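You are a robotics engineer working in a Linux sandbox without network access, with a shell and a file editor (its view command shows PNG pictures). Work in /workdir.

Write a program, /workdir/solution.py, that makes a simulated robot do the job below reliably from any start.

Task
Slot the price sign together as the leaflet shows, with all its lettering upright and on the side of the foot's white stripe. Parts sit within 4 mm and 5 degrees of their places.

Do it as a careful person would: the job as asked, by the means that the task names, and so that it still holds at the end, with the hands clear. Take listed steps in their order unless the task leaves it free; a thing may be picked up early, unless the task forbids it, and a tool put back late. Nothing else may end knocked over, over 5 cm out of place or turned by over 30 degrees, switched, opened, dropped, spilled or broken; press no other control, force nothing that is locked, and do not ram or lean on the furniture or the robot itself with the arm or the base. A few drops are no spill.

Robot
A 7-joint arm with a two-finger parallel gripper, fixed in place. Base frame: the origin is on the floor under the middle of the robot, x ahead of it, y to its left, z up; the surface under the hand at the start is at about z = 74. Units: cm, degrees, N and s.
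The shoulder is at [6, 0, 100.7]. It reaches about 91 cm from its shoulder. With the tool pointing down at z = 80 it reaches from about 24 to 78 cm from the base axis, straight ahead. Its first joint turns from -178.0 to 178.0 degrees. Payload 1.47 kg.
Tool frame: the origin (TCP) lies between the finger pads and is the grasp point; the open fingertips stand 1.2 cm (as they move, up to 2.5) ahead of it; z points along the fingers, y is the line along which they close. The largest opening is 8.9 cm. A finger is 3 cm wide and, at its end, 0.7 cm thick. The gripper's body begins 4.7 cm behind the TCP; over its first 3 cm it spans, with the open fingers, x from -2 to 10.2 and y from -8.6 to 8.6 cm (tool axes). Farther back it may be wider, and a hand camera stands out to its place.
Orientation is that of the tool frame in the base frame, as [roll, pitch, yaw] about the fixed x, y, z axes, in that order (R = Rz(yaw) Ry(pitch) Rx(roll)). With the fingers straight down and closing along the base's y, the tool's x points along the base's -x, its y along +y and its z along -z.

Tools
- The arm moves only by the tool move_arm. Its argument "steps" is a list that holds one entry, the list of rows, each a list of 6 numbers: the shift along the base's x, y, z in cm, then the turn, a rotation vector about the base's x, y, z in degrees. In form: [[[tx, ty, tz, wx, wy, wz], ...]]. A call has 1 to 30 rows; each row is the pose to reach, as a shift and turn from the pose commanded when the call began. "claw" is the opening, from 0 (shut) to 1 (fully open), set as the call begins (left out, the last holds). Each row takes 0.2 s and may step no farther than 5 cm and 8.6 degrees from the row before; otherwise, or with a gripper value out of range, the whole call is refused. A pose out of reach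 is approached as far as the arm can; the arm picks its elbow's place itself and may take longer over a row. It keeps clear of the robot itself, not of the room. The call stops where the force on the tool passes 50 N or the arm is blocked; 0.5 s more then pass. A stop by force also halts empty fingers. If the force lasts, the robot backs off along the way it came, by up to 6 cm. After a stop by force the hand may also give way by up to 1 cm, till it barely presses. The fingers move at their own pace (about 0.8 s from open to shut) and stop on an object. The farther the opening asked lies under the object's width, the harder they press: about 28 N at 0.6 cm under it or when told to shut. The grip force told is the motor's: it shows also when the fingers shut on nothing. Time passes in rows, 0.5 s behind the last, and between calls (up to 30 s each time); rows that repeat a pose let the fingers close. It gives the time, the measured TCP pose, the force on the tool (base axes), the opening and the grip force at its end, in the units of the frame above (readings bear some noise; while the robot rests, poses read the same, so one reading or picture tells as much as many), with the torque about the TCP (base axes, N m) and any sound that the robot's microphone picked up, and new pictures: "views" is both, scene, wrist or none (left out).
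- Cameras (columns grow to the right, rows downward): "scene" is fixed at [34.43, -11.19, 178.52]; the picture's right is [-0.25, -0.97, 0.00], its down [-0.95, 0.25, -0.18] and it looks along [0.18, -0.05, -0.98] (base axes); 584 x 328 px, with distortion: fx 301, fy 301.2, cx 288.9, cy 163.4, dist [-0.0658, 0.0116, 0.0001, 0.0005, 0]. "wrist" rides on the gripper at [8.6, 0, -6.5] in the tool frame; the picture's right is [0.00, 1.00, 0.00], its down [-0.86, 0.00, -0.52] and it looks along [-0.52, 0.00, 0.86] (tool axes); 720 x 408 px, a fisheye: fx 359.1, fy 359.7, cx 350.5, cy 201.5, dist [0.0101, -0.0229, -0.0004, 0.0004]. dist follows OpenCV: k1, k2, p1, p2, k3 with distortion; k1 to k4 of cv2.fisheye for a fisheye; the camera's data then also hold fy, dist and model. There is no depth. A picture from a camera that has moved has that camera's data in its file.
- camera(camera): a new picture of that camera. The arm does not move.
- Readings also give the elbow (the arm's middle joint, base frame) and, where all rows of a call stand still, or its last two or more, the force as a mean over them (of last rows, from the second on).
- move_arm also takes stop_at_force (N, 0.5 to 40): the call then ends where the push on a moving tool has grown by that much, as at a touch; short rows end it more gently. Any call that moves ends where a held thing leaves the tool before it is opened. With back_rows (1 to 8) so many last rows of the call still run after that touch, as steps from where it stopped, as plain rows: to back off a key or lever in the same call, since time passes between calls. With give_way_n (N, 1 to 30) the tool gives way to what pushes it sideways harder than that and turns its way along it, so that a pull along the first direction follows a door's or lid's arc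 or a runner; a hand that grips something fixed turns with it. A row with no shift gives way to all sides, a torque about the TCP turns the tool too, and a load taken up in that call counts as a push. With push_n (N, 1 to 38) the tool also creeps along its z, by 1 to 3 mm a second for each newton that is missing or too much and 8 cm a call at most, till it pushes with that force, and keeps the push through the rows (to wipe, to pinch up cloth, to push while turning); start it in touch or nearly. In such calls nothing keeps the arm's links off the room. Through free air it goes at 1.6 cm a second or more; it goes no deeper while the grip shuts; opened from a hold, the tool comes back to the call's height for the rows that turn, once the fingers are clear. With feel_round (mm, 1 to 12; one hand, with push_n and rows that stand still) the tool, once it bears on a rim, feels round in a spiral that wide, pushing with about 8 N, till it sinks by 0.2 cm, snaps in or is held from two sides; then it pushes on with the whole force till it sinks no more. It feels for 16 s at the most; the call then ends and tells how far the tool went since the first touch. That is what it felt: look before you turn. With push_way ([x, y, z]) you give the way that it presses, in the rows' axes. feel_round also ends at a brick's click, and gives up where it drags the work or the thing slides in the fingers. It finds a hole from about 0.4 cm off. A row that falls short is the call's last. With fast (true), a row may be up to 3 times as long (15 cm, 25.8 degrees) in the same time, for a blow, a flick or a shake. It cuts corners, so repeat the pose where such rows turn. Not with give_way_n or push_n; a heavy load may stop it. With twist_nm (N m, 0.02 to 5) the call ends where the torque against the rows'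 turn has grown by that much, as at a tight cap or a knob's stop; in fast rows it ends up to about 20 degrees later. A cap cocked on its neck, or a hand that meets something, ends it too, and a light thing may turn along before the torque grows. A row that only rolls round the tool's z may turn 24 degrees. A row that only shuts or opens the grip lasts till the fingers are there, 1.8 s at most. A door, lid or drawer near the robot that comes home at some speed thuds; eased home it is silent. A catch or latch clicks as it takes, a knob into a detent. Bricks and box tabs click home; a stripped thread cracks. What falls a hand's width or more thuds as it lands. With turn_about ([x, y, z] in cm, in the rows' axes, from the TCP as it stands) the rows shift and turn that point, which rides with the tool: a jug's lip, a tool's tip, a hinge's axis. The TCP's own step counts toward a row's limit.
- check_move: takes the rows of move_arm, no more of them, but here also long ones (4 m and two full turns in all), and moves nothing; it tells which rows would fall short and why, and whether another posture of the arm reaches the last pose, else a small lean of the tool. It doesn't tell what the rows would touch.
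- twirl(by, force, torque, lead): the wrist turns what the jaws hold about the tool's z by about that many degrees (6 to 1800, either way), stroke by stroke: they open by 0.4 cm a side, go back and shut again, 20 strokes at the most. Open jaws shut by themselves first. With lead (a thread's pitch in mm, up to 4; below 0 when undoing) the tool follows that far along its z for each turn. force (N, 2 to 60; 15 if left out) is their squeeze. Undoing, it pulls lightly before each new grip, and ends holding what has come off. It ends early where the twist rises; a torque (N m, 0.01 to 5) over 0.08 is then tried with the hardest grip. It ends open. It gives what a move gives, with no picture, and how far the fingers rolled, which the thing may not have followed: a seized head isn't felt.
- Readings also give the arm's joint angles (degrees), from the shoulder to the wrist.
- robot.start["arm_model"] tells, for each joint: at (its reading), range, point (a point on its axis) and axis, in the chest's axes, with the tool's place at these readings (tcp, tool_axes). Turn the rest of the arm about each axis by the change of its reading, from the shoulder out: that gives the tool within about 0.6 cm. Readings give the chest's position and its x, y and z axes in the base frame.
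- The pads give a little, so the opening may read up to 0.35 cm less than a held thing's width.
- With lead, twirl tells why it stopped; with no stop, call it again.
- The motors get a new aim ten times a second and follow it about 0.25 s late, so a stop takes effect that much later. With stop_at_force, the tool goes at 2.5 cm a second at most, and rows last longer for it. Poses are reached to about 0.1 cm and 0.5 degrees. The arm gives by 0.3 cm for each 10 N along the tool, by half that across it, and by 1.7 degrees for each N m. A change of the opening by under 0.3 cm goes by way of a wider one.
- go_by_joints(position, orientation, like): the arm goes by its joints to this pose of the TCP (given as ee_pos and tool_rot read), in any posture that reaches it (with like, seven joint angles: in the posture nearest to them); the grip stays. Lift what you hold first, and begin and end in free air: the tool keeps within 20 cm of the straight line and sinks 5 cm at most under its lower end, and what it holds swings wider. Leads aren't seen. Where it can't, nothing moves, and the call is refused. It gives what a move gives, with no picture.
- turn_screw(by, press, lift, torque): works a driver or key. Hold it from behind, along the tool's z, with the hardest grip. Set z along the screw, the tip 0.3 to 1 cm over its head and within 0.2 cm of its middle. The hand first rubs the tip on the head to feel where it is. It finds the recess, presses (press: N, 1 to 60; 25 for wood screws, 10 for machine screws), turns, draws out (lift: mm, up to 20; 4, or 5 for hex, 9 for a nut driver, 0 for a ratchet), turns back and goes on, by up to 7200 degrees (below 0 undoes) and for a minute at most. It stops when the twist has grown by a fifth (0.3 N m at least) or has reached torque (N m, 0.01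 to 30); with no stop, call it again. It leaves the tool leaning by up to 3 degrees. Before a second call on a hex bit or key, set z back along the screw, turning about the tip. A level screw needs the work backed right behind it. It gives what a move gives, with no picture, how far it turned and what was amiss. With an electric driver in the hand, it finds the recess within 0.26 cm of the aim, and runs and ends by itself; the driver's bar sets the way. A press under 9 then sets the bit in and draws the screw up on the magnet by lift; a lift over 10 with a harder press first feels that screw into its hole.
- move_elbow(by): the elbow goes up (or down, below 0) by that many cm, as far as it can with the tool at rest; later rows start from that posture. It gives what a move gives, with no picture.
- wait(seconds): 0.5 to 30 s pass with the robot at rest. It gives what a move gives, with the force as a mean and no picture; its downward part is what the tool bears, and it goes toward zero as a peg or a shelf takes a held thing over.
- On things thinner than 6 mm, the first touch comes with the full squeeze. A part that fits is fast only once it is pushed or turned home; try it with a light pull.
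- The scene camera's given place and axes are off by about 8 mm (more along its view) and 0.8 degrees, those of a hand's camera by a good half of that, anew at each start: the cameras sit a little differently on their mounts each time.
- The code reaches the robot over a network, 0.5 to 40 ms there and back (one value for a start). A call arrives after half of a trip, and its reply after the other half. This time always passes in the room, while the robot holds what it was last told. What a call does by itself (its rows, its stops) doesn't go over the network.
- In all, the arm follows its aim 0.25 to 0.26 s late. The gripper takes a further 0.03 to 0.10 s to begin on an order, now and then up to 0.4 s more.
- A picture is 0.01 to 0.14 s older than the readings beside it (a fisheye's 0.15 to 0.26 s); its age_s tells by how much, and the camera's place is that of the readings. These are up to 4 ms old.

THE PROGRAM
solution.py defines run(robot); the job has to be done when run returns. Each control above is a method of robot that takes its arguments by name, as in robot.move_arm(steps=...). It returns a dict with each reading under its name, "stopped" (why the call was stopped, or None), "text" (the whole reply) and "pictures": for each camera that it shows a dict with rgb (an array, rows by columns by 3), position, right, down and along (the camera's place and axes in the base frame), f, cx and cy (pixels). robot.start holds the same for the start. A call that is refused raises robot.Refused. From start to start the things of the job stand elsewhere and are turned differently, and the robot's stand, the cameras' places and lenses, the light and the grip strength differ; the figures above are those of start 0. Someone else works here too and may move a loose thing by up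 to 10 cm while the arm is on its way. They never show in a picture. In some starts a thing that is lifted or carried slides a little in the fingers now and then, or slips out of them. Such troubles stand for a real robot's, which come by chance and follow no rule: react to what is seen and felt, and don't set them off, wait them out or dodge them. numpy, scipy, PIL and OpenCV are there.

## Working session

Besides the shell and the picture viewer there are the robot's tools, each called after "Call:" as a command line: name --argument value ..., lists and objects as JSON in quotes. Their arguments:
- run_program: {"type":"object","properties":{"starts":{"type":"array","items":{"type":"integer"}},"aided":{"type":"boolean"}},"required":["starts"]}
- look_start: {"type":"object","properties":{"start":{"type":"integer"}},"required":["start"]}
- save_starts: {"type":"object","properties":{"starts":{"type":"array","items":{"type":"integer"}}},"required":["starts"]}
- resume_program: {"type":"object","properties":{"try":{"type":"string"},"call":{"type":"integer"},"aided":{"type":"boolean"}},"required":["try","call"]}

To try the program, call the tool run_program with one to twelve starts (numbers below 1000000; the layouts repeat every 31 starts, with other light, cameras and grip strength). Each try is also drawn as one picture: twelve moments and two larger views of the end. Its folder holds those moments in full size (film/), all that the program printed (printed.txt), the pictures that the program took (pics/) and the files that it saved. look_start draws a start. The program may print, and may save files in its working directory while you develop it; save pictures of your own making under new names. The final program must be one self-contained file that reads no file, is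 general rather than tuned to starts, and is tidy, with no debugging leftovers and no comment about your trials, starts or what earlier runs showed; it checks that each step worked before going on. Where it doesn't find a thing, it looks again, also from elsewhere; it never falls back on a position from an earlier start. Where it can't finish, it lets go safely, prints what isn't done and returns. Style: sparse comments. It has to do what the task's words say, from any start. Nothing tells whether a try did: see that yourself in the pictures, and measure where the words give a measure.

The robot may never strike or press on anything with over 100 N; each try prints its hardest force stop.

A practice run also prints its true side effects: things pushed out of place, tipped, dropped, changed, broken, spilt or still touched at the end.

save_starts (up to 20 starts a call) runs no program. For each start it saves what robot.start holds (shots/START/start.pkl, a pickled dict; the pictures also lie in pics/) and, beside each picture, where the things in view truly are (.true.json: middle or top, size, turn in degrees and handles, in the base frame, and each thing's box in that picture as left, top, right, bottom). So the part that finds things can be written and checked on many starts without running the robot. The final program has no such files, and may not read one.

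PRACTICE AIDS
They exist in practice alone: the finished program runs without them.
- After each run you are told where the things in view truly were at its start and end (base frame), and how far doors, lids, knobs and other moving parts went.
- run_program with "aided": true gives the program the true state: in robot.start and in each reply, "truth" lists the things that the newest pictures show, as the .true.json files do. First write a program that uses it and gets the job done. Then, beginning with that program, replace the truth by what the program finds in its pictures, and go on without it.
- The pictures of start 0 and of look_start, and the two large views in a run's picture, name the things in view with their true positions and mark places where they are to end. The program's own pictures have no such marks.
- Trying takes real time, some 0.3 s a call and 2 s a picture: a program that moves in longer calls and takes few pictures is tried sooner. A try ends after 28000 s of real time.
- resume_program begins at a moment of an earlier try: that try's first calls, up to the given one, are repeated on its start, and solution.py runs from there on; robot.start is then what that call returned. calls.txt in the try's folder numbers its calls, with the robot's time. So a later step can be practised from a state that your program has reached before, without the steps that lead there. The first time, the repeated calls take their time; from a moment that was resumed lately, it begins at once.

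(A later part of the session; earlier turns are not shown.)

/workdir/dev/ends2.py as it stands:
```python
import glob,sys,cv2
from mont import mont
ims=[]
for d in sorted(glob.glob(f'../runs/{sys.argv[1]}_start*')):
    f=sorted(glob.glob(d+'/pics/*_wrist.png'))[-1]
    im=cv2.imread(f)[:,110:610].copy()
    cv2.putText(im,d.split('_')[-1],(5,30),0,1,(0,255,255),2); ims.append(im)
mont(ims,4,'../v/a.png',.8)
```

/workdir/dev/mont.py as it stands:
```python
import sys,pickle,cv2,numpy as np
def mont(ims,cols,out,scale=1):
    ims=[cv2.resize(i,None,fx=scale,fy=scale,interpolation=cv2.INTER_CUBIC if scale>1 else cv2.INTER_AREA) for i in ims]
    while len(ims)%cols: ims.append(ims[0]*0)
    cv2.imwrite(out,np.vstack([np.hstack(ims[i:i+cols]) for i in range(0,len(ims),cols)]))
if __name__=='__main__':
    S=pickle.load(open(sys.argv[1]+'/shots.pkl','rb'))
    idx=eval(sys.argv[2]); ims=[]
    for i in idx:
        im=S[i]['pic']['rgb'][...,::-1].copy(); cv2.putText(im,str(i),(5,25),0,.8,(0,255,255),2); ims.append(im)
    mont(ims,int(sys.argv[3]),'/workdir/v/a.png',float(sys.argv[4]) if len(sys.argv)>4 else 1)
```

Call:
run_program --starts '[124,125,126,127,128,129,130,5131,7142,9153,11164,13175]'

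```text
start 124: the program ran to its end; ended at 929 s after 400 calls; force stops 0; side effects: none; picture: runs/032_start124/film.png
truly, at the start (base frame, cm): sign foot middle [66.8, -20.1, 75.4], turned -99.0 degrees; grooved upright middle [49.3, -37.4, 75.1], turned -68.0 degrees; grooved upright middle [60.4, -46.0, 75.1], turned -83.0 degrees; grooved upright middle [60.0, -55.2, 75.1], turned -74.0 degrees; blue name slat middle [50.6, 1.7, 76.9], turned -77.0 degrees; red name slat middle [39.9, -0.9, 76.9], turned -77.0 degrees; yellow name slat middle [45.2, 0.4, 76.9], turned -77.0 degrees; blue price slat middle [63.9, 8.1, 76.9], turned -68.0 degrees; red price slat middle [69.0, 10.2, 76.9], turned -68.0 degrees; yellow price slat middle [58.8, 6.1, 76.9], turned -68.0 degrees; header rail middle [41.2, -22.5, 76.2], turned 16.0 degrees; name slat rest middle [45.2, 0.4, 74.8], turned -77.0 degrees; price slat rest middle [63.9, 8.1, 74.8], turned -68.0 degrees; red line plug middle [50.0, 23.4, 74.8], turned -18.0 degrees; blue line plug middle [55.4, 23.4, 74.8], turned -18.0 degrees; yellow line plug middle [60.8, 23.4, 74.8], turned -18.0 degrees
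truly, at the end (base frame, cm): sign foot middle [66.8, -20.1, 75.4], turned -99.0 degrees; grooved upright middle [65.0, -31.5, 83.8], turned -99.0 degrees; grooved upright middle [66.2, -24.1, 83.8], turned 81.0 degrees; grooved upright middle [68.6, -8.7, 83.8], turned 81.0 degrees; blue name slat middle [67.4, -16.5, 79.1], turned -99.0 degrees; red name slat middle [67.4, -16.3, 83.7], turned -99.0 degrees; yellow name slat middle [67.4, -16.4, 88.3], turned -99.0 degrees; blue price slat middle [65.6, -27.8, 79.1], turned -99.0 degrees; red price slat middle [65.6, -27.7, 83.7], turned -99.0 degrees; yellow price slat middle [65.6, -27.7, 88.3], turned -99.0 degrees; header rail middle [66.8, -20.1, 93.1], turned -99.0 degrees; name slat rest middle [45.0, 0.4, 74.8], turned -77.0 degrees; price slat rest middle [64.0, 8.1, 74.8], turned -68.0 degrees; price sign leaflet middle [88.1, -37.3, 87.3], turned -95.0 degrees

start 125: the program ran to its end; ended at 639 s after 276 calls; force stops 0; side effects: none; picture: runs/032_start125/film.png
truly, at the start (base frame, cm): sign foot middle [61.6, -22.1, 75.4], turned -77.0 degrees; grooved upright middle [66.3, -43.3, 75.1], turned -95.0 degrees; grooved upright middle [56.2, -48.9, 75.1], turned -87.0 degrees; grooved upright middle [57.8, -59.9, 75.1], turned -77.0 degrees; blue name slat middle [60.1, 3.9, 76.9], turned -81.0 degrees; red name slat middle [49.3, 2.2, 76.9], turned -81.0 degrees; yellow name slat middle [54.7, 3.0, 76.9], turned -81.0 degrees; blue price slat middle [72.3, -0.8, 76.9], turned -91.0 degrees; red price slat middle [77.8, -0.9, 76.9], turned -91.0 degrees; yellow price slat middle [66.8, -0.7, 76.9], turned -91.0 degrees; header rail middle [45.1, -27.2,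 76.2], turned -105.0 degrees; name slat rest middle [54.7, 3.0, 74.8], turned -81.0 degrees; red line plug middle [50.0, 18.3, 74.8], turned -18.0 degrees; blue line plug middle [55.4, 18.3, 74.8], turned -18.0 degrees
truly, at the end (base frame, cm): sign foot middle [61.6, -22.1, 75.4], turned -77.0 degrees; grooved upright middle [62.5, -26.0, 83.8], turned 103.0 degrees; grooved upright middle [64.2, -33.3, 83.8], turned 102.0 degrees; grooved upright middle [59.1, -10.9, 83.8], turned 103.0 degrees; blue name slat middle [60.8, -18.4, 79.1], turned -77.0 degrees; red name slat middle [60.8, -18.4, 83.7], turned -77.0 degrees; yellow name slat middle [60.8, -18.4, 88.3], turned -77.0 degrees; blue price slat middle [63.4, -29.6, 79.1], turned -77.0 degrees; red price slat middle [63.4, -29.6, 83.7], turned -78.0 degrees; yellow price slat middle [63.4, -29.7, 88.3], turned -77.0 degrees; header rail middle [61.7, -22.0, 93.0], turned -77.0 degrees; name slat rest middle [54.6, 3.0, 74.8], turned -82.0 degrees; price sign leaflet middle [90.5, -38.4, 87.3], turned -85.0 degrees; price slat rest middle [72.0, -0.8, 74.8], turned -91.0 degrees

start 126: the program ran to its end; ended at 636 s after 264 calls; force stops 0; side effects: none; picture: runs/032_start126/film.png
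truly, at the start (base frame, cm): sign foot middle [70.8, -19.1, 75.4], turned 89.0 degrees; grooved upright middle [62.1, -41.4, 75.1], turned -90.0 degrees; grooved upright middle [56.3, -46.5, 75.1], turned -95.0 degrees; grooved upright middle [58.0, -56.2, 75.1], turned -83.0 degrees; blue name slat middle [60.1, 6.1, 76.9], turned -70.0 degrees; red name slat middle [49.8, 2.4, 76.9], turned -70.0 degrees; yellow name slat middle [54.9, 4.3, 76.9], turned -70.0 degrees; blue price slat middle [74.2, 2.6, 76.9], turned -102.0 degrees; red price slat middle [79.6, 1.5, 76.9], turned -102.0 degrees; yellow price slat middle [68.9, 3.8, 76.9], turned -102.0 degrees; header rail middle [54.6, -23.1, 76.2], turned 106.0 degrees; name slat rest middle [54.9, 4.3, 74.8], turned -70.0 degrees; red line plug middle [50.0, 23.4, 74.8], turned -18.0 degrees; blue line plug middle [55.4, 23.4, 74.8], turned -18.0 degrees; yellow line plug middle [60.8, 23.4, 74.8], turned -18.0 degrees; white line plug middle [66.2, 23.4, 74.8], turned -18.0 degrees
truly, at the end (base frame, cm): sign foot middle [67.6, -18.0, 75.4], turned 89.0 degrees; grooved upright middle [67.6, -14.0, 83.8], turned 89.0 degrees; grooved upright middle [67.7, -6.5, 83.8], turned 90.0 degrees; grooved upright middle [67.4, -29.5, 83.8], turned 89.0 degrees; blue name slat middle [67.5, -21.7, 79.1], turned 90.0 degrees; red name slat middle [67.5, -21.7, 83.7], turned 89.0 degrees; yellow name slat middle [67.5, -21.7, 88.3], turned 89.0 degrees; blue price slat middle [67.6, -10.2, 79.1], turned 89.0 degrees; red price slat middle [67.6, -10.2, 83.7], turned 90.0 degrees; yellow price slat middle [67.6, -10.2, 88.3], turned 90.0 degrees; header rail middle [67.6, -18.0, 93.0], turned 89.0 degrees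; name slat rest middle [54.9, 4.3, 74.8], turned -70.0 degrees; price slat rest middle [74.2, 2.7, 74.8], turned -102.0 degrees; price sign leaflet middle [92.1, -32.7, 87.3], turned -90.0 degrees; plastic cup middle [91.5, -6.0, 80.4], turned 90.0 degrees

start 127: the program ran to its end; ended at 984 s after 426 calls; force stops 0; side effects: none; picture: runs/032_start127/film.png
truly, at the start (base frame, cm): sign foot middle [63.2, -20.8, 75.4], turned -91.0 degrees; grooved upright middle [52.1, -40.5, 75.1], turned -86.0 degrees; grooved upright middle [58.2, -46.6, 75.1], turned -89.0 degrees; grooved upright middle [53.3, -54.7, 75.1], turned -96.0 degrees; blue name slat middle [48.4, 0.6, 76.9], turned -89.0 degrees; red name slat middle [37.4, 0.5, 76.9], turned -89.0 degrees; yellow name slat middle [42.9, 0.6, 76.9], turned -89.0 degrees; blue price slat middle [63.6, 4.6, 76.9], turned -96.0 degrees; red price slat middle [69.1, 4.0, 76.9], turned -96.0 degrees; yellow price slat middle [58.1, 5.2, 76.9], turned -96.0 degrees; header rail middle [45.8, -21.9, 76.2], turned -58.0 degrees; name slat rest middle [42.9, 0.6, 74.8], turned -89.0 degrees; red line plug middle [50.0, 23.4, 74.8], turned -18.0 degrees; blue line plug middle [55.4, 23.4, 74.8], turned -18.0 degrees; price slat rest middle [63.6, 4.6, 74.8], turned -96.0 degrees; yellow line plug middle [60.8, 23.4, 74.8], turned -18.0 degrees
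truly, at the end (base frame, cm): sign foot middle [63.2, -20.8, 75.4], turned -91.0 degrees; grooved upright middle [63.1, -32.3, 83.8], turned 89.0 degrees; grooved upright middle [63.2, -24.8, 83.8], turned 90.0 degrees; grooved upright middle [63.3, -9.3, 83.8], turned 89.0 degrees; blue name slat middle [63.3, -17.1, 79.1], turned -91.0 degrees; red name slat middle [63.3, -17.1, 83.7], turned -91.0 degrees; yellow name slat middle [63.3, -17.2, 88.3], turned -91.0 degrees; blue price slat middle [63.1, -28.6, 79.1], turned -91.0 degrees; red price slat middle [63.1, -28.6, 83.7], turned -91.0 degrees; yellow price slat middle [63.2, -28.6, 88.3], turned -91.0 degrees; header rail middle [63.3, -20.8, 93.0], turned -91.0 degrees; name slat rest middle [42.9, 0.6, 74.8], turned -89.0 degrees; price sign leaflet middle [82.3, -41.3, 87.3], turned -93.0 degrees; price slat rest middle [63.6, 4.6, 74.8], turned -96.0 degrees

start 128: the program ran to its end; ended at 837 s after 372 calls; force stops 0; side effects: none; picture: runs/032_start128/film.png
truly, at the start (base frame, cm): sign foot middle [70.3, -6.7, 75.4], turned -89.0 degrees; grooved upright middle [65.5, -27.2, 75.1], turned -92.0 degrees; grooved upright middle [68.6, -36.0, 75.1], turned -83.0 degrees; grooved upright middle [58.1, -43.4, 75.1], turned -97.0 degrees; blue name slat middle [51.6, 11.1, 76.9], turned -94.0 degrees; red name slat middle [40.6, 11.9, 76.9], turned -94.0 degrees; yellow name slat middle [46.1, 11.5, 76.9], turned -94.0 degrees; blue price slat middle [69.3, 15.7, 76.9], turned -104.0 degrees; red price slat middle [74.7, 14.3, 76.9], turned -104.0 degrees; yellow price slat middle [64.0, 17.0, 76.9], turned -104.0 degrees; header rail middle [43.1, -13.8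, 76.2], turned -146.0 degrees; name slat rest middle [46.1, 11.5, 74.8], turned -94.0 degrees
truly, at the end (base frame, cm): sign foot middle [70.3, -6.7, 75.4], turned -89.0 degrees; grooved upright middle [70.5, -18.2, 83.8], turned -89.0 degrees; grooved upright middle [70.4, -10.7, 83.8], turned 90.0 degrees; grooved upright middle [70.2, 4.8, 83.8], turned 90.0 degrees; blue name slat middle [70.3, -2.9, 79.1], turned -89.0 degrees; red name slat middle [70.3, -2.9, 83.7], turned -89.0 degrees; yellow name slat middle [70.3, -3.0, 88.3], turned -89.0 degrees; blue price slat middle [70.4, -14.4, 79.1], turned -89.0 degrees; red price slat middle [70.4, -14.4, 83.7], turned -89.0 degrees; yellow price slat middle [70.4, -14.5, 88.3], turned -90.0 degrees; header rail middle [70.4, -6.7, 93.0], turned -89.0 degrees; name slat rest middle [46.1, 11.5, 74.8], turned -94.0 degrees; price slat rest middle [69.1, 15.7, 74.8], turned -104.0 degrees; plastic cup middle [91.5, 4.0, 80.4], turned 90.0 degrees; plastic cup middle [91.3, 11.7, 80.4], turned 130.0 degrees; price sign leaflet middle [91.7, -23.4, 87.3], turned -93.0 degrees

start 129: the program ran to its end; ended at 648 s after 275 calls; force stops 0; side effects: none; picture: runs/032_start129/film.png
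truly, at the start (base frame, cm): sign foot middle [54.1, -12.0, 75.4], turned -90.0 degrees; grooved upright middle [59.8, -31.1, 75.1], turned -86.0 degrees; grooved upright middle [58.3, -38.8, 75.1], turned -95.0 degrees; grooved upright middle [56.5, -47.2, 75.1], turned -94.0 degrees; blue name slat middle [60.9, 14.0, 76.9], turned -88.0 degrees; red name slat middle [49.9, 13.7, 76.9], turned -88.0 degrees; yellow name slat middle [55.4, 13.9, 76.9], turned -88.0 degrees; blue price slat middle [72.3, 3.4, 76.9], turned -86.0 degrees; red price slat middle [77.8, 3.8, 76.9], turned -86.0 degrees; yellow price slat middle [66.9, 3.0, 76.9], turned -86.0 degrees; header rail middle [38.0, -18.4, 76.2], turned 118.0 degrees; name slat rest middle [55.4, 13.9, 74.8], turned -88.0 degrees; red line plug middle [50.0, 28.4, 74.8], turned -18.0 degrees; blue line plug middle [55.4, 28.4, 74.8], turned -18.0 degrees
truly, at the end (base frame, cm): sign foot middle [54.1, -12.0, 75.4], turned -90.0 degrees; grooved upright middle [54.1, -0.5, 83.8], turned -90.0 degrees; grooved upright middle [54.0, -23.5, 83.8], turned 90.0 degrees; grooved upright middle [54.1, -16.1, 83.8], turned 90.0 degrees; blue name slat middle [54.1, -8.4, 79.1], turned -90.0 degrees; red name slat middle [54.1, -8.3, 83.7], turned -90.0 degrees; yellow name slat middle [54.1, -8.3, 88.3], turned -90.0 degrees; blue price slat middle [54.0, -19.8, 79.1], turned -91.0 degrees; red price slat middle [54.0, -19.8, 83.7], turned -90.0 degrees; yellow price slat middle [54.0, -19.9, 88.3], turned -90.0 degrees; header rail middle [54.1, -12.1, 93.1], turned -90.0 degrees; price slat rest middle [72.3, 3.4, 74.8], turned -86.0 degrees; plastic cup middle [91.5, -1.0, 80.4], turned 90.0 degrees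; name slat rest middle [55.4, 13.9, 74.8], turned -88.0 degrees; plastic cup middle [91.3, 6.7, 80.4], turned 130.0 degrees; price sign leaflet middle [87.7, -34.2, 87.3], turned -103.0 degrees

start 130: the program ran to its end; ended at 737 s after 325 calls; force stops 0; side effects: none; picture: runs/032_start130/film.png
truly, at the start (base frame, cm): sign foot middle [69.0, -6.9, 75.4], turned -100.0 degrees; grooved upright middle [68.3, -28.2, 75.1], turned -95.0 degrees; grooved upright middle [50.4, -35.7, 75.1], turned -87.0 degrees; grooved upright middle [60.1, -45.6, 75.1], turned -130.0 degrees; blue name slat middle [52.8, 16.1, 76.9], turned -68.0 degrees; red name slat middle [42.6, 11.9, 76.9], turned -68.0 degrees; yellow name slat middle [47.7, 14.0, 76.9], turned -68.0 degrees; blue price slat middle [67.1, 18.2, 76.9], turned -86.0 degrees; red price slat middle [72.6, 18.5, 76.9], turned -86.0 degrees; yellow price slat middle [61.6, 17.8, 76.9], turned -86.0 degrees; header rail middle [47.0, -10.4, 76.2], turned -95.0 degrees; name slat rest middle [47.7, 14.0, 74.8], turned -68.0 degrees; price slat rest middle [67.1, 18.2, 74.8], turned -86.0 degrees; red line plug middle [50.0, 33.4, 74.8], turned -18.0 degrees; blue line plug middle [55.4, 33.4, 74.8], turned -18.0 degrees; yellow line plug middle [60.8, 33.4, 74.8], turned -18.0 degrees
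truly, at the end (base frame, cm): sign foot middle [69.0, -6.9, 75.4], turned -100.0 degrees; grooved upright middle [68.4, -10.9, 83.8], turned 81.0 degrees; grooved upright middle [71.0, 4.4, 83.8], turned 81.0 degrees; grooved upright middle [67.1, -18.3, 83.8], turned 80.0 degrees; blue name slat middle [69.6, -3.2, 79.1], turned -100.0 degrees; red name slat middle [69.7, -3.2, 83.7], turned -99.0 degrees; yellow name slat middle [69.7, -3.2, 88.3], turned -99.0 degrees; blue price slat middle [67.7, -14.6, 79.1], turned -100.0 degrees; red price slat middle [67.8, -14.5, 83.7], turned -100.0 degrees; yellow price slat middle [67.8, -14.5, 88.3], turned -100.0 degrees; header rail middle [69.1, -6.9, 93.0], turned -100.0 degrees; name slat rest middle [47.6, 14.0, 74.8], turned -68.0 degrees; price slat rest middle [67.1, 18.2, 74.8], turned -86.0 degrees; price sign leaflet middle [90.6, -23.8, 87.3], turned -91.0 degrees; plastic cup middle [91.5, 4.0, 80.4], turned 90.0 degrees; plastic cup middle [91.3, 11.7, 80.4], turned 130.0 degrees

start 5131: the program ran to its end; ended at 640 s after 262 calls; force stops 0; side effects: none; picture: runs/032_start5131/film.png
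truly, at the start (base frame, cm): sign foot middle [69.5, -19.6, 75.4], turned 70.0 degrees; grooved upright middle [65.3, -40.0, 75.1], turned -89.0 degrees; grooved upright middle [53.8, -44.7, 75.1], turned -89.0 degrees; grooved upright middle [48.0, -51.6, 75.1], turned -98.0 degrees; blue name slat middle [49.4, 5.0, 76.9], turned -62.0 degrees; red name slat middle [39.7, -0.2, 76.9], turned -62.0 degrees; yellow name slat middle [44.6, 2.4, 76.9], turned -62.0 degrees; blue price slat middle [70.1, 4.9, 76.9], turned -89.0 degrees; red price slat middle [75.6, 5.0, 76.9], turned -89.0 degrees; yellow price slat middle [64.6, 4.8, 76.9], turned -89.0 degrees; header rail middle [48.2, -22.4, 76.2], turned -80.0 degrees; name slat rest middle [44.6, 2.4, 74.8], turned -62.0 degrees
truly, at the end (base frame, cm): sign foot middle [66.2, -18.6, 75.4], turned 71.0 degrees; grooved upright middle [62.4, -29.4, 83.8], turned 71.0 degrees; grooved upright middle [69.9, -7.7, 83.8], turned 71.0 degrees; grooved upright middle [67.5, -14.8, 83.8], turned 71.0 degrees; blue name slat middle [64.9, -22.1, 79.1], turned 71.0 degrees; red name slat middle [65.0, -22.0, 83.7], turned 71.0 degrees; yellow name slat middle [64.9, -22.1, 88.3], turned 71.0 degrees; blue price slat middle [68.7, -11.3, 79.1], turned 71.0 degrees; red price slat middle [68.7, -11.2, 83.7], turned 71.0 degrees; yellow price slat middle [68.7, -11.3, 88.3], turned 71.0 degrees; header rail middle [66.1, -18.6, 93.0], turned 71.0 degrees; name slat rest middle [44.4, 2.4, 74.8], turned -62.0 degrees; price slat rest middle [70.4, 4.9, 74.8], turned -89.0 degrees; plastic cup middle [91.5, -6.0, 80.4], turned 90.0 degrees; plastic cup middle [91.3, 1.7, 80.4], turned 130.0 degrees

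start 7142: the program ran to its end; ended at 658 s after 279 calls; force stops 0; side effects: none; picture: runs/032_start7142/film.png
truly, at the start (base frame, cm): sign foot middle [66.4, -9.7, 75.4], turned 105.0 degrees; grooved upright middle [59.0, -30.3, 75.1], turned -92.0 degrees; grooved upright middle [60.4, -36.4, 75.1], turned -93.0 degrees; grooved upright middle [66.3, -43.8, 75.1], turned -105.0 degrees; blue name slat middle [51.5, 13.1, 76.9], turned -116.0 degrees; red name slat middle [41.6, 17.9, 76.9], turned -116.0 degrees; yellow name slat middle [46.6, 15.5, 76.9], turned -116.0 degrees; blue price slat middle [67.8, 20.1, 76.9], turned -115.0 degrees; red price slat middle [72.7, 17.8, 76.9], turned -115.0 degrees; yellow price slat middle [62.8, 22.4, 76.9], turned -115.0 degrees; header rail middle [40.5, -5.0, 76.2], turned 2.0 degrees; name slat rest middle [46.6, 15.5, 74.8], turned -116.0 degrees
truly, at the end (base frame, cm): sign foot middle [66.4, -9.7, 75.4], turned 105.0 degrees; grooved upright middle [69.3, -20.9, 83.8], turned 105.0 degrees; grooved upright middle [63.4, 1.4, 83.8], turned 105.0 degrees; grooved upright middle [65.4, -5.9, 83.8], turned 105.0 degrees; blue name slat middle [67.3, -13.4, 79.1], turned 105.0 degrees; red name slat middle [67.3, -13.4, 83.7], turned 105.0 degrees; yellow name slat middle [67.3, -13.3, 88.3], turned 105.0 degrees; blue price slat middle [64.4, -2.3, 79.1], turned 105.0 degrees; red price slat middle [64.4, -2.2, 83.7], turned 105.0 degrees; yellow price slat middle [64.4, -2.2, 88.3], turned 105.0 degrees; header rail middle [66.4, -9.8, 93.0], turned 105.0 degrees; price sign leaflet middle [90.8, -26.7, 87.3], turned -90.0 degrees; name slat rest middle [46.6, 15.5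, 74.8], turned -116.0 degrees

start 9153: the program ran to its end; ended at 564 s after 238 calls; force stops 0; side effects: none; picture: runs/032_start9153/film.png
truly, at the start (base frame, cm): sign foot middle [65.2, -7.6, 75.4], turned -69.0 degrees; grooved upright middle [62.8, -31.0, 75.1], turned -85.0 degrees; grooved upright middle [61.7, -37.1, 75.1], turned -92.0 degrees; grooved upright middle [62.6, -43.9, 75.1], turned -82.0 degrees; blue name slat middle [60.8, 21.6, 76.9], turned -79.0 degrees; red name slat middle [49.9, 19.6, 76.9], turned -79.0 degrees; yellow name slat middle [55.3, 20.6, 76.9], turned -79.0 degrees; blue price slat middle [77.1, 13.8, 76.9], turned -86.0 degrees; red price slat middle [82.6, 14.2, 76.9], turned -86.0 degrees; yellow price slat middle [71.6, 13.4, 76.9], turned -86.0 degrees; header rail middle [47.4, -13.7, 76.2], turned -111.0 degrees
truly, at the end (base frame, cm): sign foot middle [65.2, -7.6, 75.4], turned -69.0 degrees; grooved upright middle [69.3, -18.4, 83.8], turned 111.0 degrees; grooved upright middle [66.7, -11.4, 83.8], turned 111.0 degrees; grooved upright middle [61.2, 3.1, 83.8], turned 111.0 degrees; blue name slat middle [63.9, -4.1, 79.1], turned -69.0 degrees; red name slat middle [63.9, -4.1, 83.7], turned -69.0 degrees; yellow name slat middle [63.9, -4.1, 88.3], turned -69.0 degrees; blue price slat middle [68.0, -14.9, 79.1], turned -69.0 degrees; red price slat middle [68.0, -14.8, 83.7], turned -70.0 degrees; yellow price slat middle [68.1, -14.9, 88.3], turned -69.0 degrees; header rail middle [65.3, -7.7, 93.1], turned -69.0 degrees; price sign leaflet middle [89.4, -23.7, 87.3], turned -88.0 degrees; plastic cup middle [91.5, 4.0, 80.4], turned 90.0 degrees; price slat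 rest middle [77.0, 13.8, 74.8], turned -86.0 degrees

start 11164: the program ran to its end; ended at 648 s after 274 calls; force stops 0; side effects: none; picture: runs/032_start11164/film.png
truly, at the start (base frame, cm): sign foot middle [70.3, -6.7, 75.4], turned -89.0 degrees; grooved upright middle [65.5, -27.2, 75.1], turned -92.0 degrees; grooved upright middle [68.6, -36.0, 75.1], turned -83.0 degrees; grooved upright middle [58.1, -43.4, 75.1], turned -97.0 degrees; blue name slat middle [51.6, 11.1, 76.9], turned -94.0 degrees; red name slat middle [40.6, 11.9, 76.9], turned -94.0 degrees; yellow name slat middle [46.1, 11.5, 76.9], turned -94.0 degrees; blue price slat middle [69.3, 15.7, 76.9], turned -104.0 degrees; red price slat middle [74.7, 14.3, 76.9], turned -104.0 degrees; yellow price slat middle [64.0, 17.0, 76.9], turned -104.0 degrees; header rail middle [43.1, -13.8, 76.2], turned -146.0 degrees; red line plug middle [50.0, 33.4, 74.8], turned -18.0 degrees; blue line plug middle [55.4, 33.4, 74.8], turned -18.0 degrees; name slat rest middle [46.1, 11.5, 74.8], turned -94.0 degrees; yellow line plug middle [60.8, 33.4, 74.8], turned -18.0 degrees; white line plug middle [66.2, 33.4, 74.8], turned -18.0 degrees
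truly, at the end (base frame, cm): sign foot middle [70.3, -6.7, 75.4], turned -89.0 degrees; grooved upright middle [70.5, -18.2, 83.8], turned 90.0 degrees; grooved upright middle [70.4, -10.7, 83.8], turned 91.0 degrees; grooved upright middle [70.2, 4.8, 83.8], turned 90.0 degrees; blue name slat middle [70.3, -3.0, 79.1], turned -89.0 degrees; red name slat middle [70.3, -2.9, 83.7], turned -89.0 degrees; yellow name slat middle [70.3, -3.0, 88.3], turned -89.0 degrees; blue price slat middle [70.5, -14.5, 79.1], turned -90.0 degrees; red price slat middle [70.5, -14.6, 83.7], turned -90.0 degrees; yellow price slat middle [70.5, -14.6, 88.3], turned -89.0 degrees; header rail middle [70.4, -6.8, 93.0], turned -89.0 degrees; name slat rest middle [46.1, 11.5, 74.8], turned -94.0 degrees; price slat rest middle [69.4, 15.7, 74.8], turned -104.0 degrees; plastic cup middle [91.5, 4.0, 80.4], turned 90.0 degrees; plastic cup middle [91.3, 11.7, 80.4], turned 130.0 degrees; price sign leaflet middle [91.7, -23.4, 87.3], turned -93.0 degrees

start 13175: the program ran to its end; ended at 671 s after 287 calls; force stops 0; side effects: none; picture: runs/032_start13175/film.png
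truly, at the start (base frame, cm): sign foot middle [66.8, -20.1, 75.4], turned -99.0 degrees; grooved upright middle [49.3, -37.4, 75.1], turned -68.0 degrees; grooved upright middle [60.4, -46.0, 75.1], turned -83.0 degrees; grooved upright middle [60.0, -55.2, 75.1], turned -74.0 degrees; blue name slat middle [50.6, 1.7, 76.9], turned -77.0 degrees; red name slat middle [39.9, -0.9, 76.9], turned -77.0 degrees; yellow name slat middle [45.2, 0.4, 76.9], turned -77.0 degrees; blue price slat middle [63.9, 8.1, 76.9], turned -68.0 degrees; red price slat middle [69.0, 10.2, 76.9], turned -68.0 degrees; yellow price slat middle [58.8, 6.1, 76.9], turned -68.0 degrees; header rail middle [41.2, -22.5, 76.2], turned 16.0 degrees; name slat rest middle [45.2, 0.4, 74.8], turned -77.0 degrees; price slat rest middle [63.9, 8.1, 74.8], turned -68.0 degrees
truly, at the end (base frame, cm): sign foot middle [66.8, -20.1, 75.4], turned -99.0 degrees; grooved upright middle [65.0, -31.5, 83.8], turned -99.0 degrees; grooved upright middle [66.2, -24.1, 83.8], turned 81.0 degrees; grooved upright middle [68.6, -8.8, 83.8], turned 81.0 degrees; blue name slat middle [67.4, -16.4, 79.1], turned -99.0 degrees; red name slat middle [67.4, -16.4, 83.7], turned -99.0 degrees; yellow name slat middle [67.5, -16.4, 88.3], turned -99.0 degrees; blue price slat middle [65.6, -27.9, 79.1], turned -99.0 degrees; red price slat middle [65.6, -27.8, 83.7], turned -100.0 degrees; yellow price slat middle [65.6, -27.9, 88.3], turned -99.0 degrees; header rail middle [66.9, -20.1, 93.0], turned -99.0 degrees; name slat rest middle [45.2, 0.4, 74.8], turned -77.0 degrees; price slat rest middle [63.9, 8.1, 74.8], turned -68.0 degrees; price sign leaflet middle [88.1, -37.3, 87.3], turned -95.0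 degrees
```

```bash
cd /workdir; cat runs/031_start*/printed.txt runs/032_start*/printed.txt | head -40; cd dev; python3 ends2.py 031; cp ../v/a.png ../v/b.png; python3 ends2.py 032
```

```text
(no output)
```

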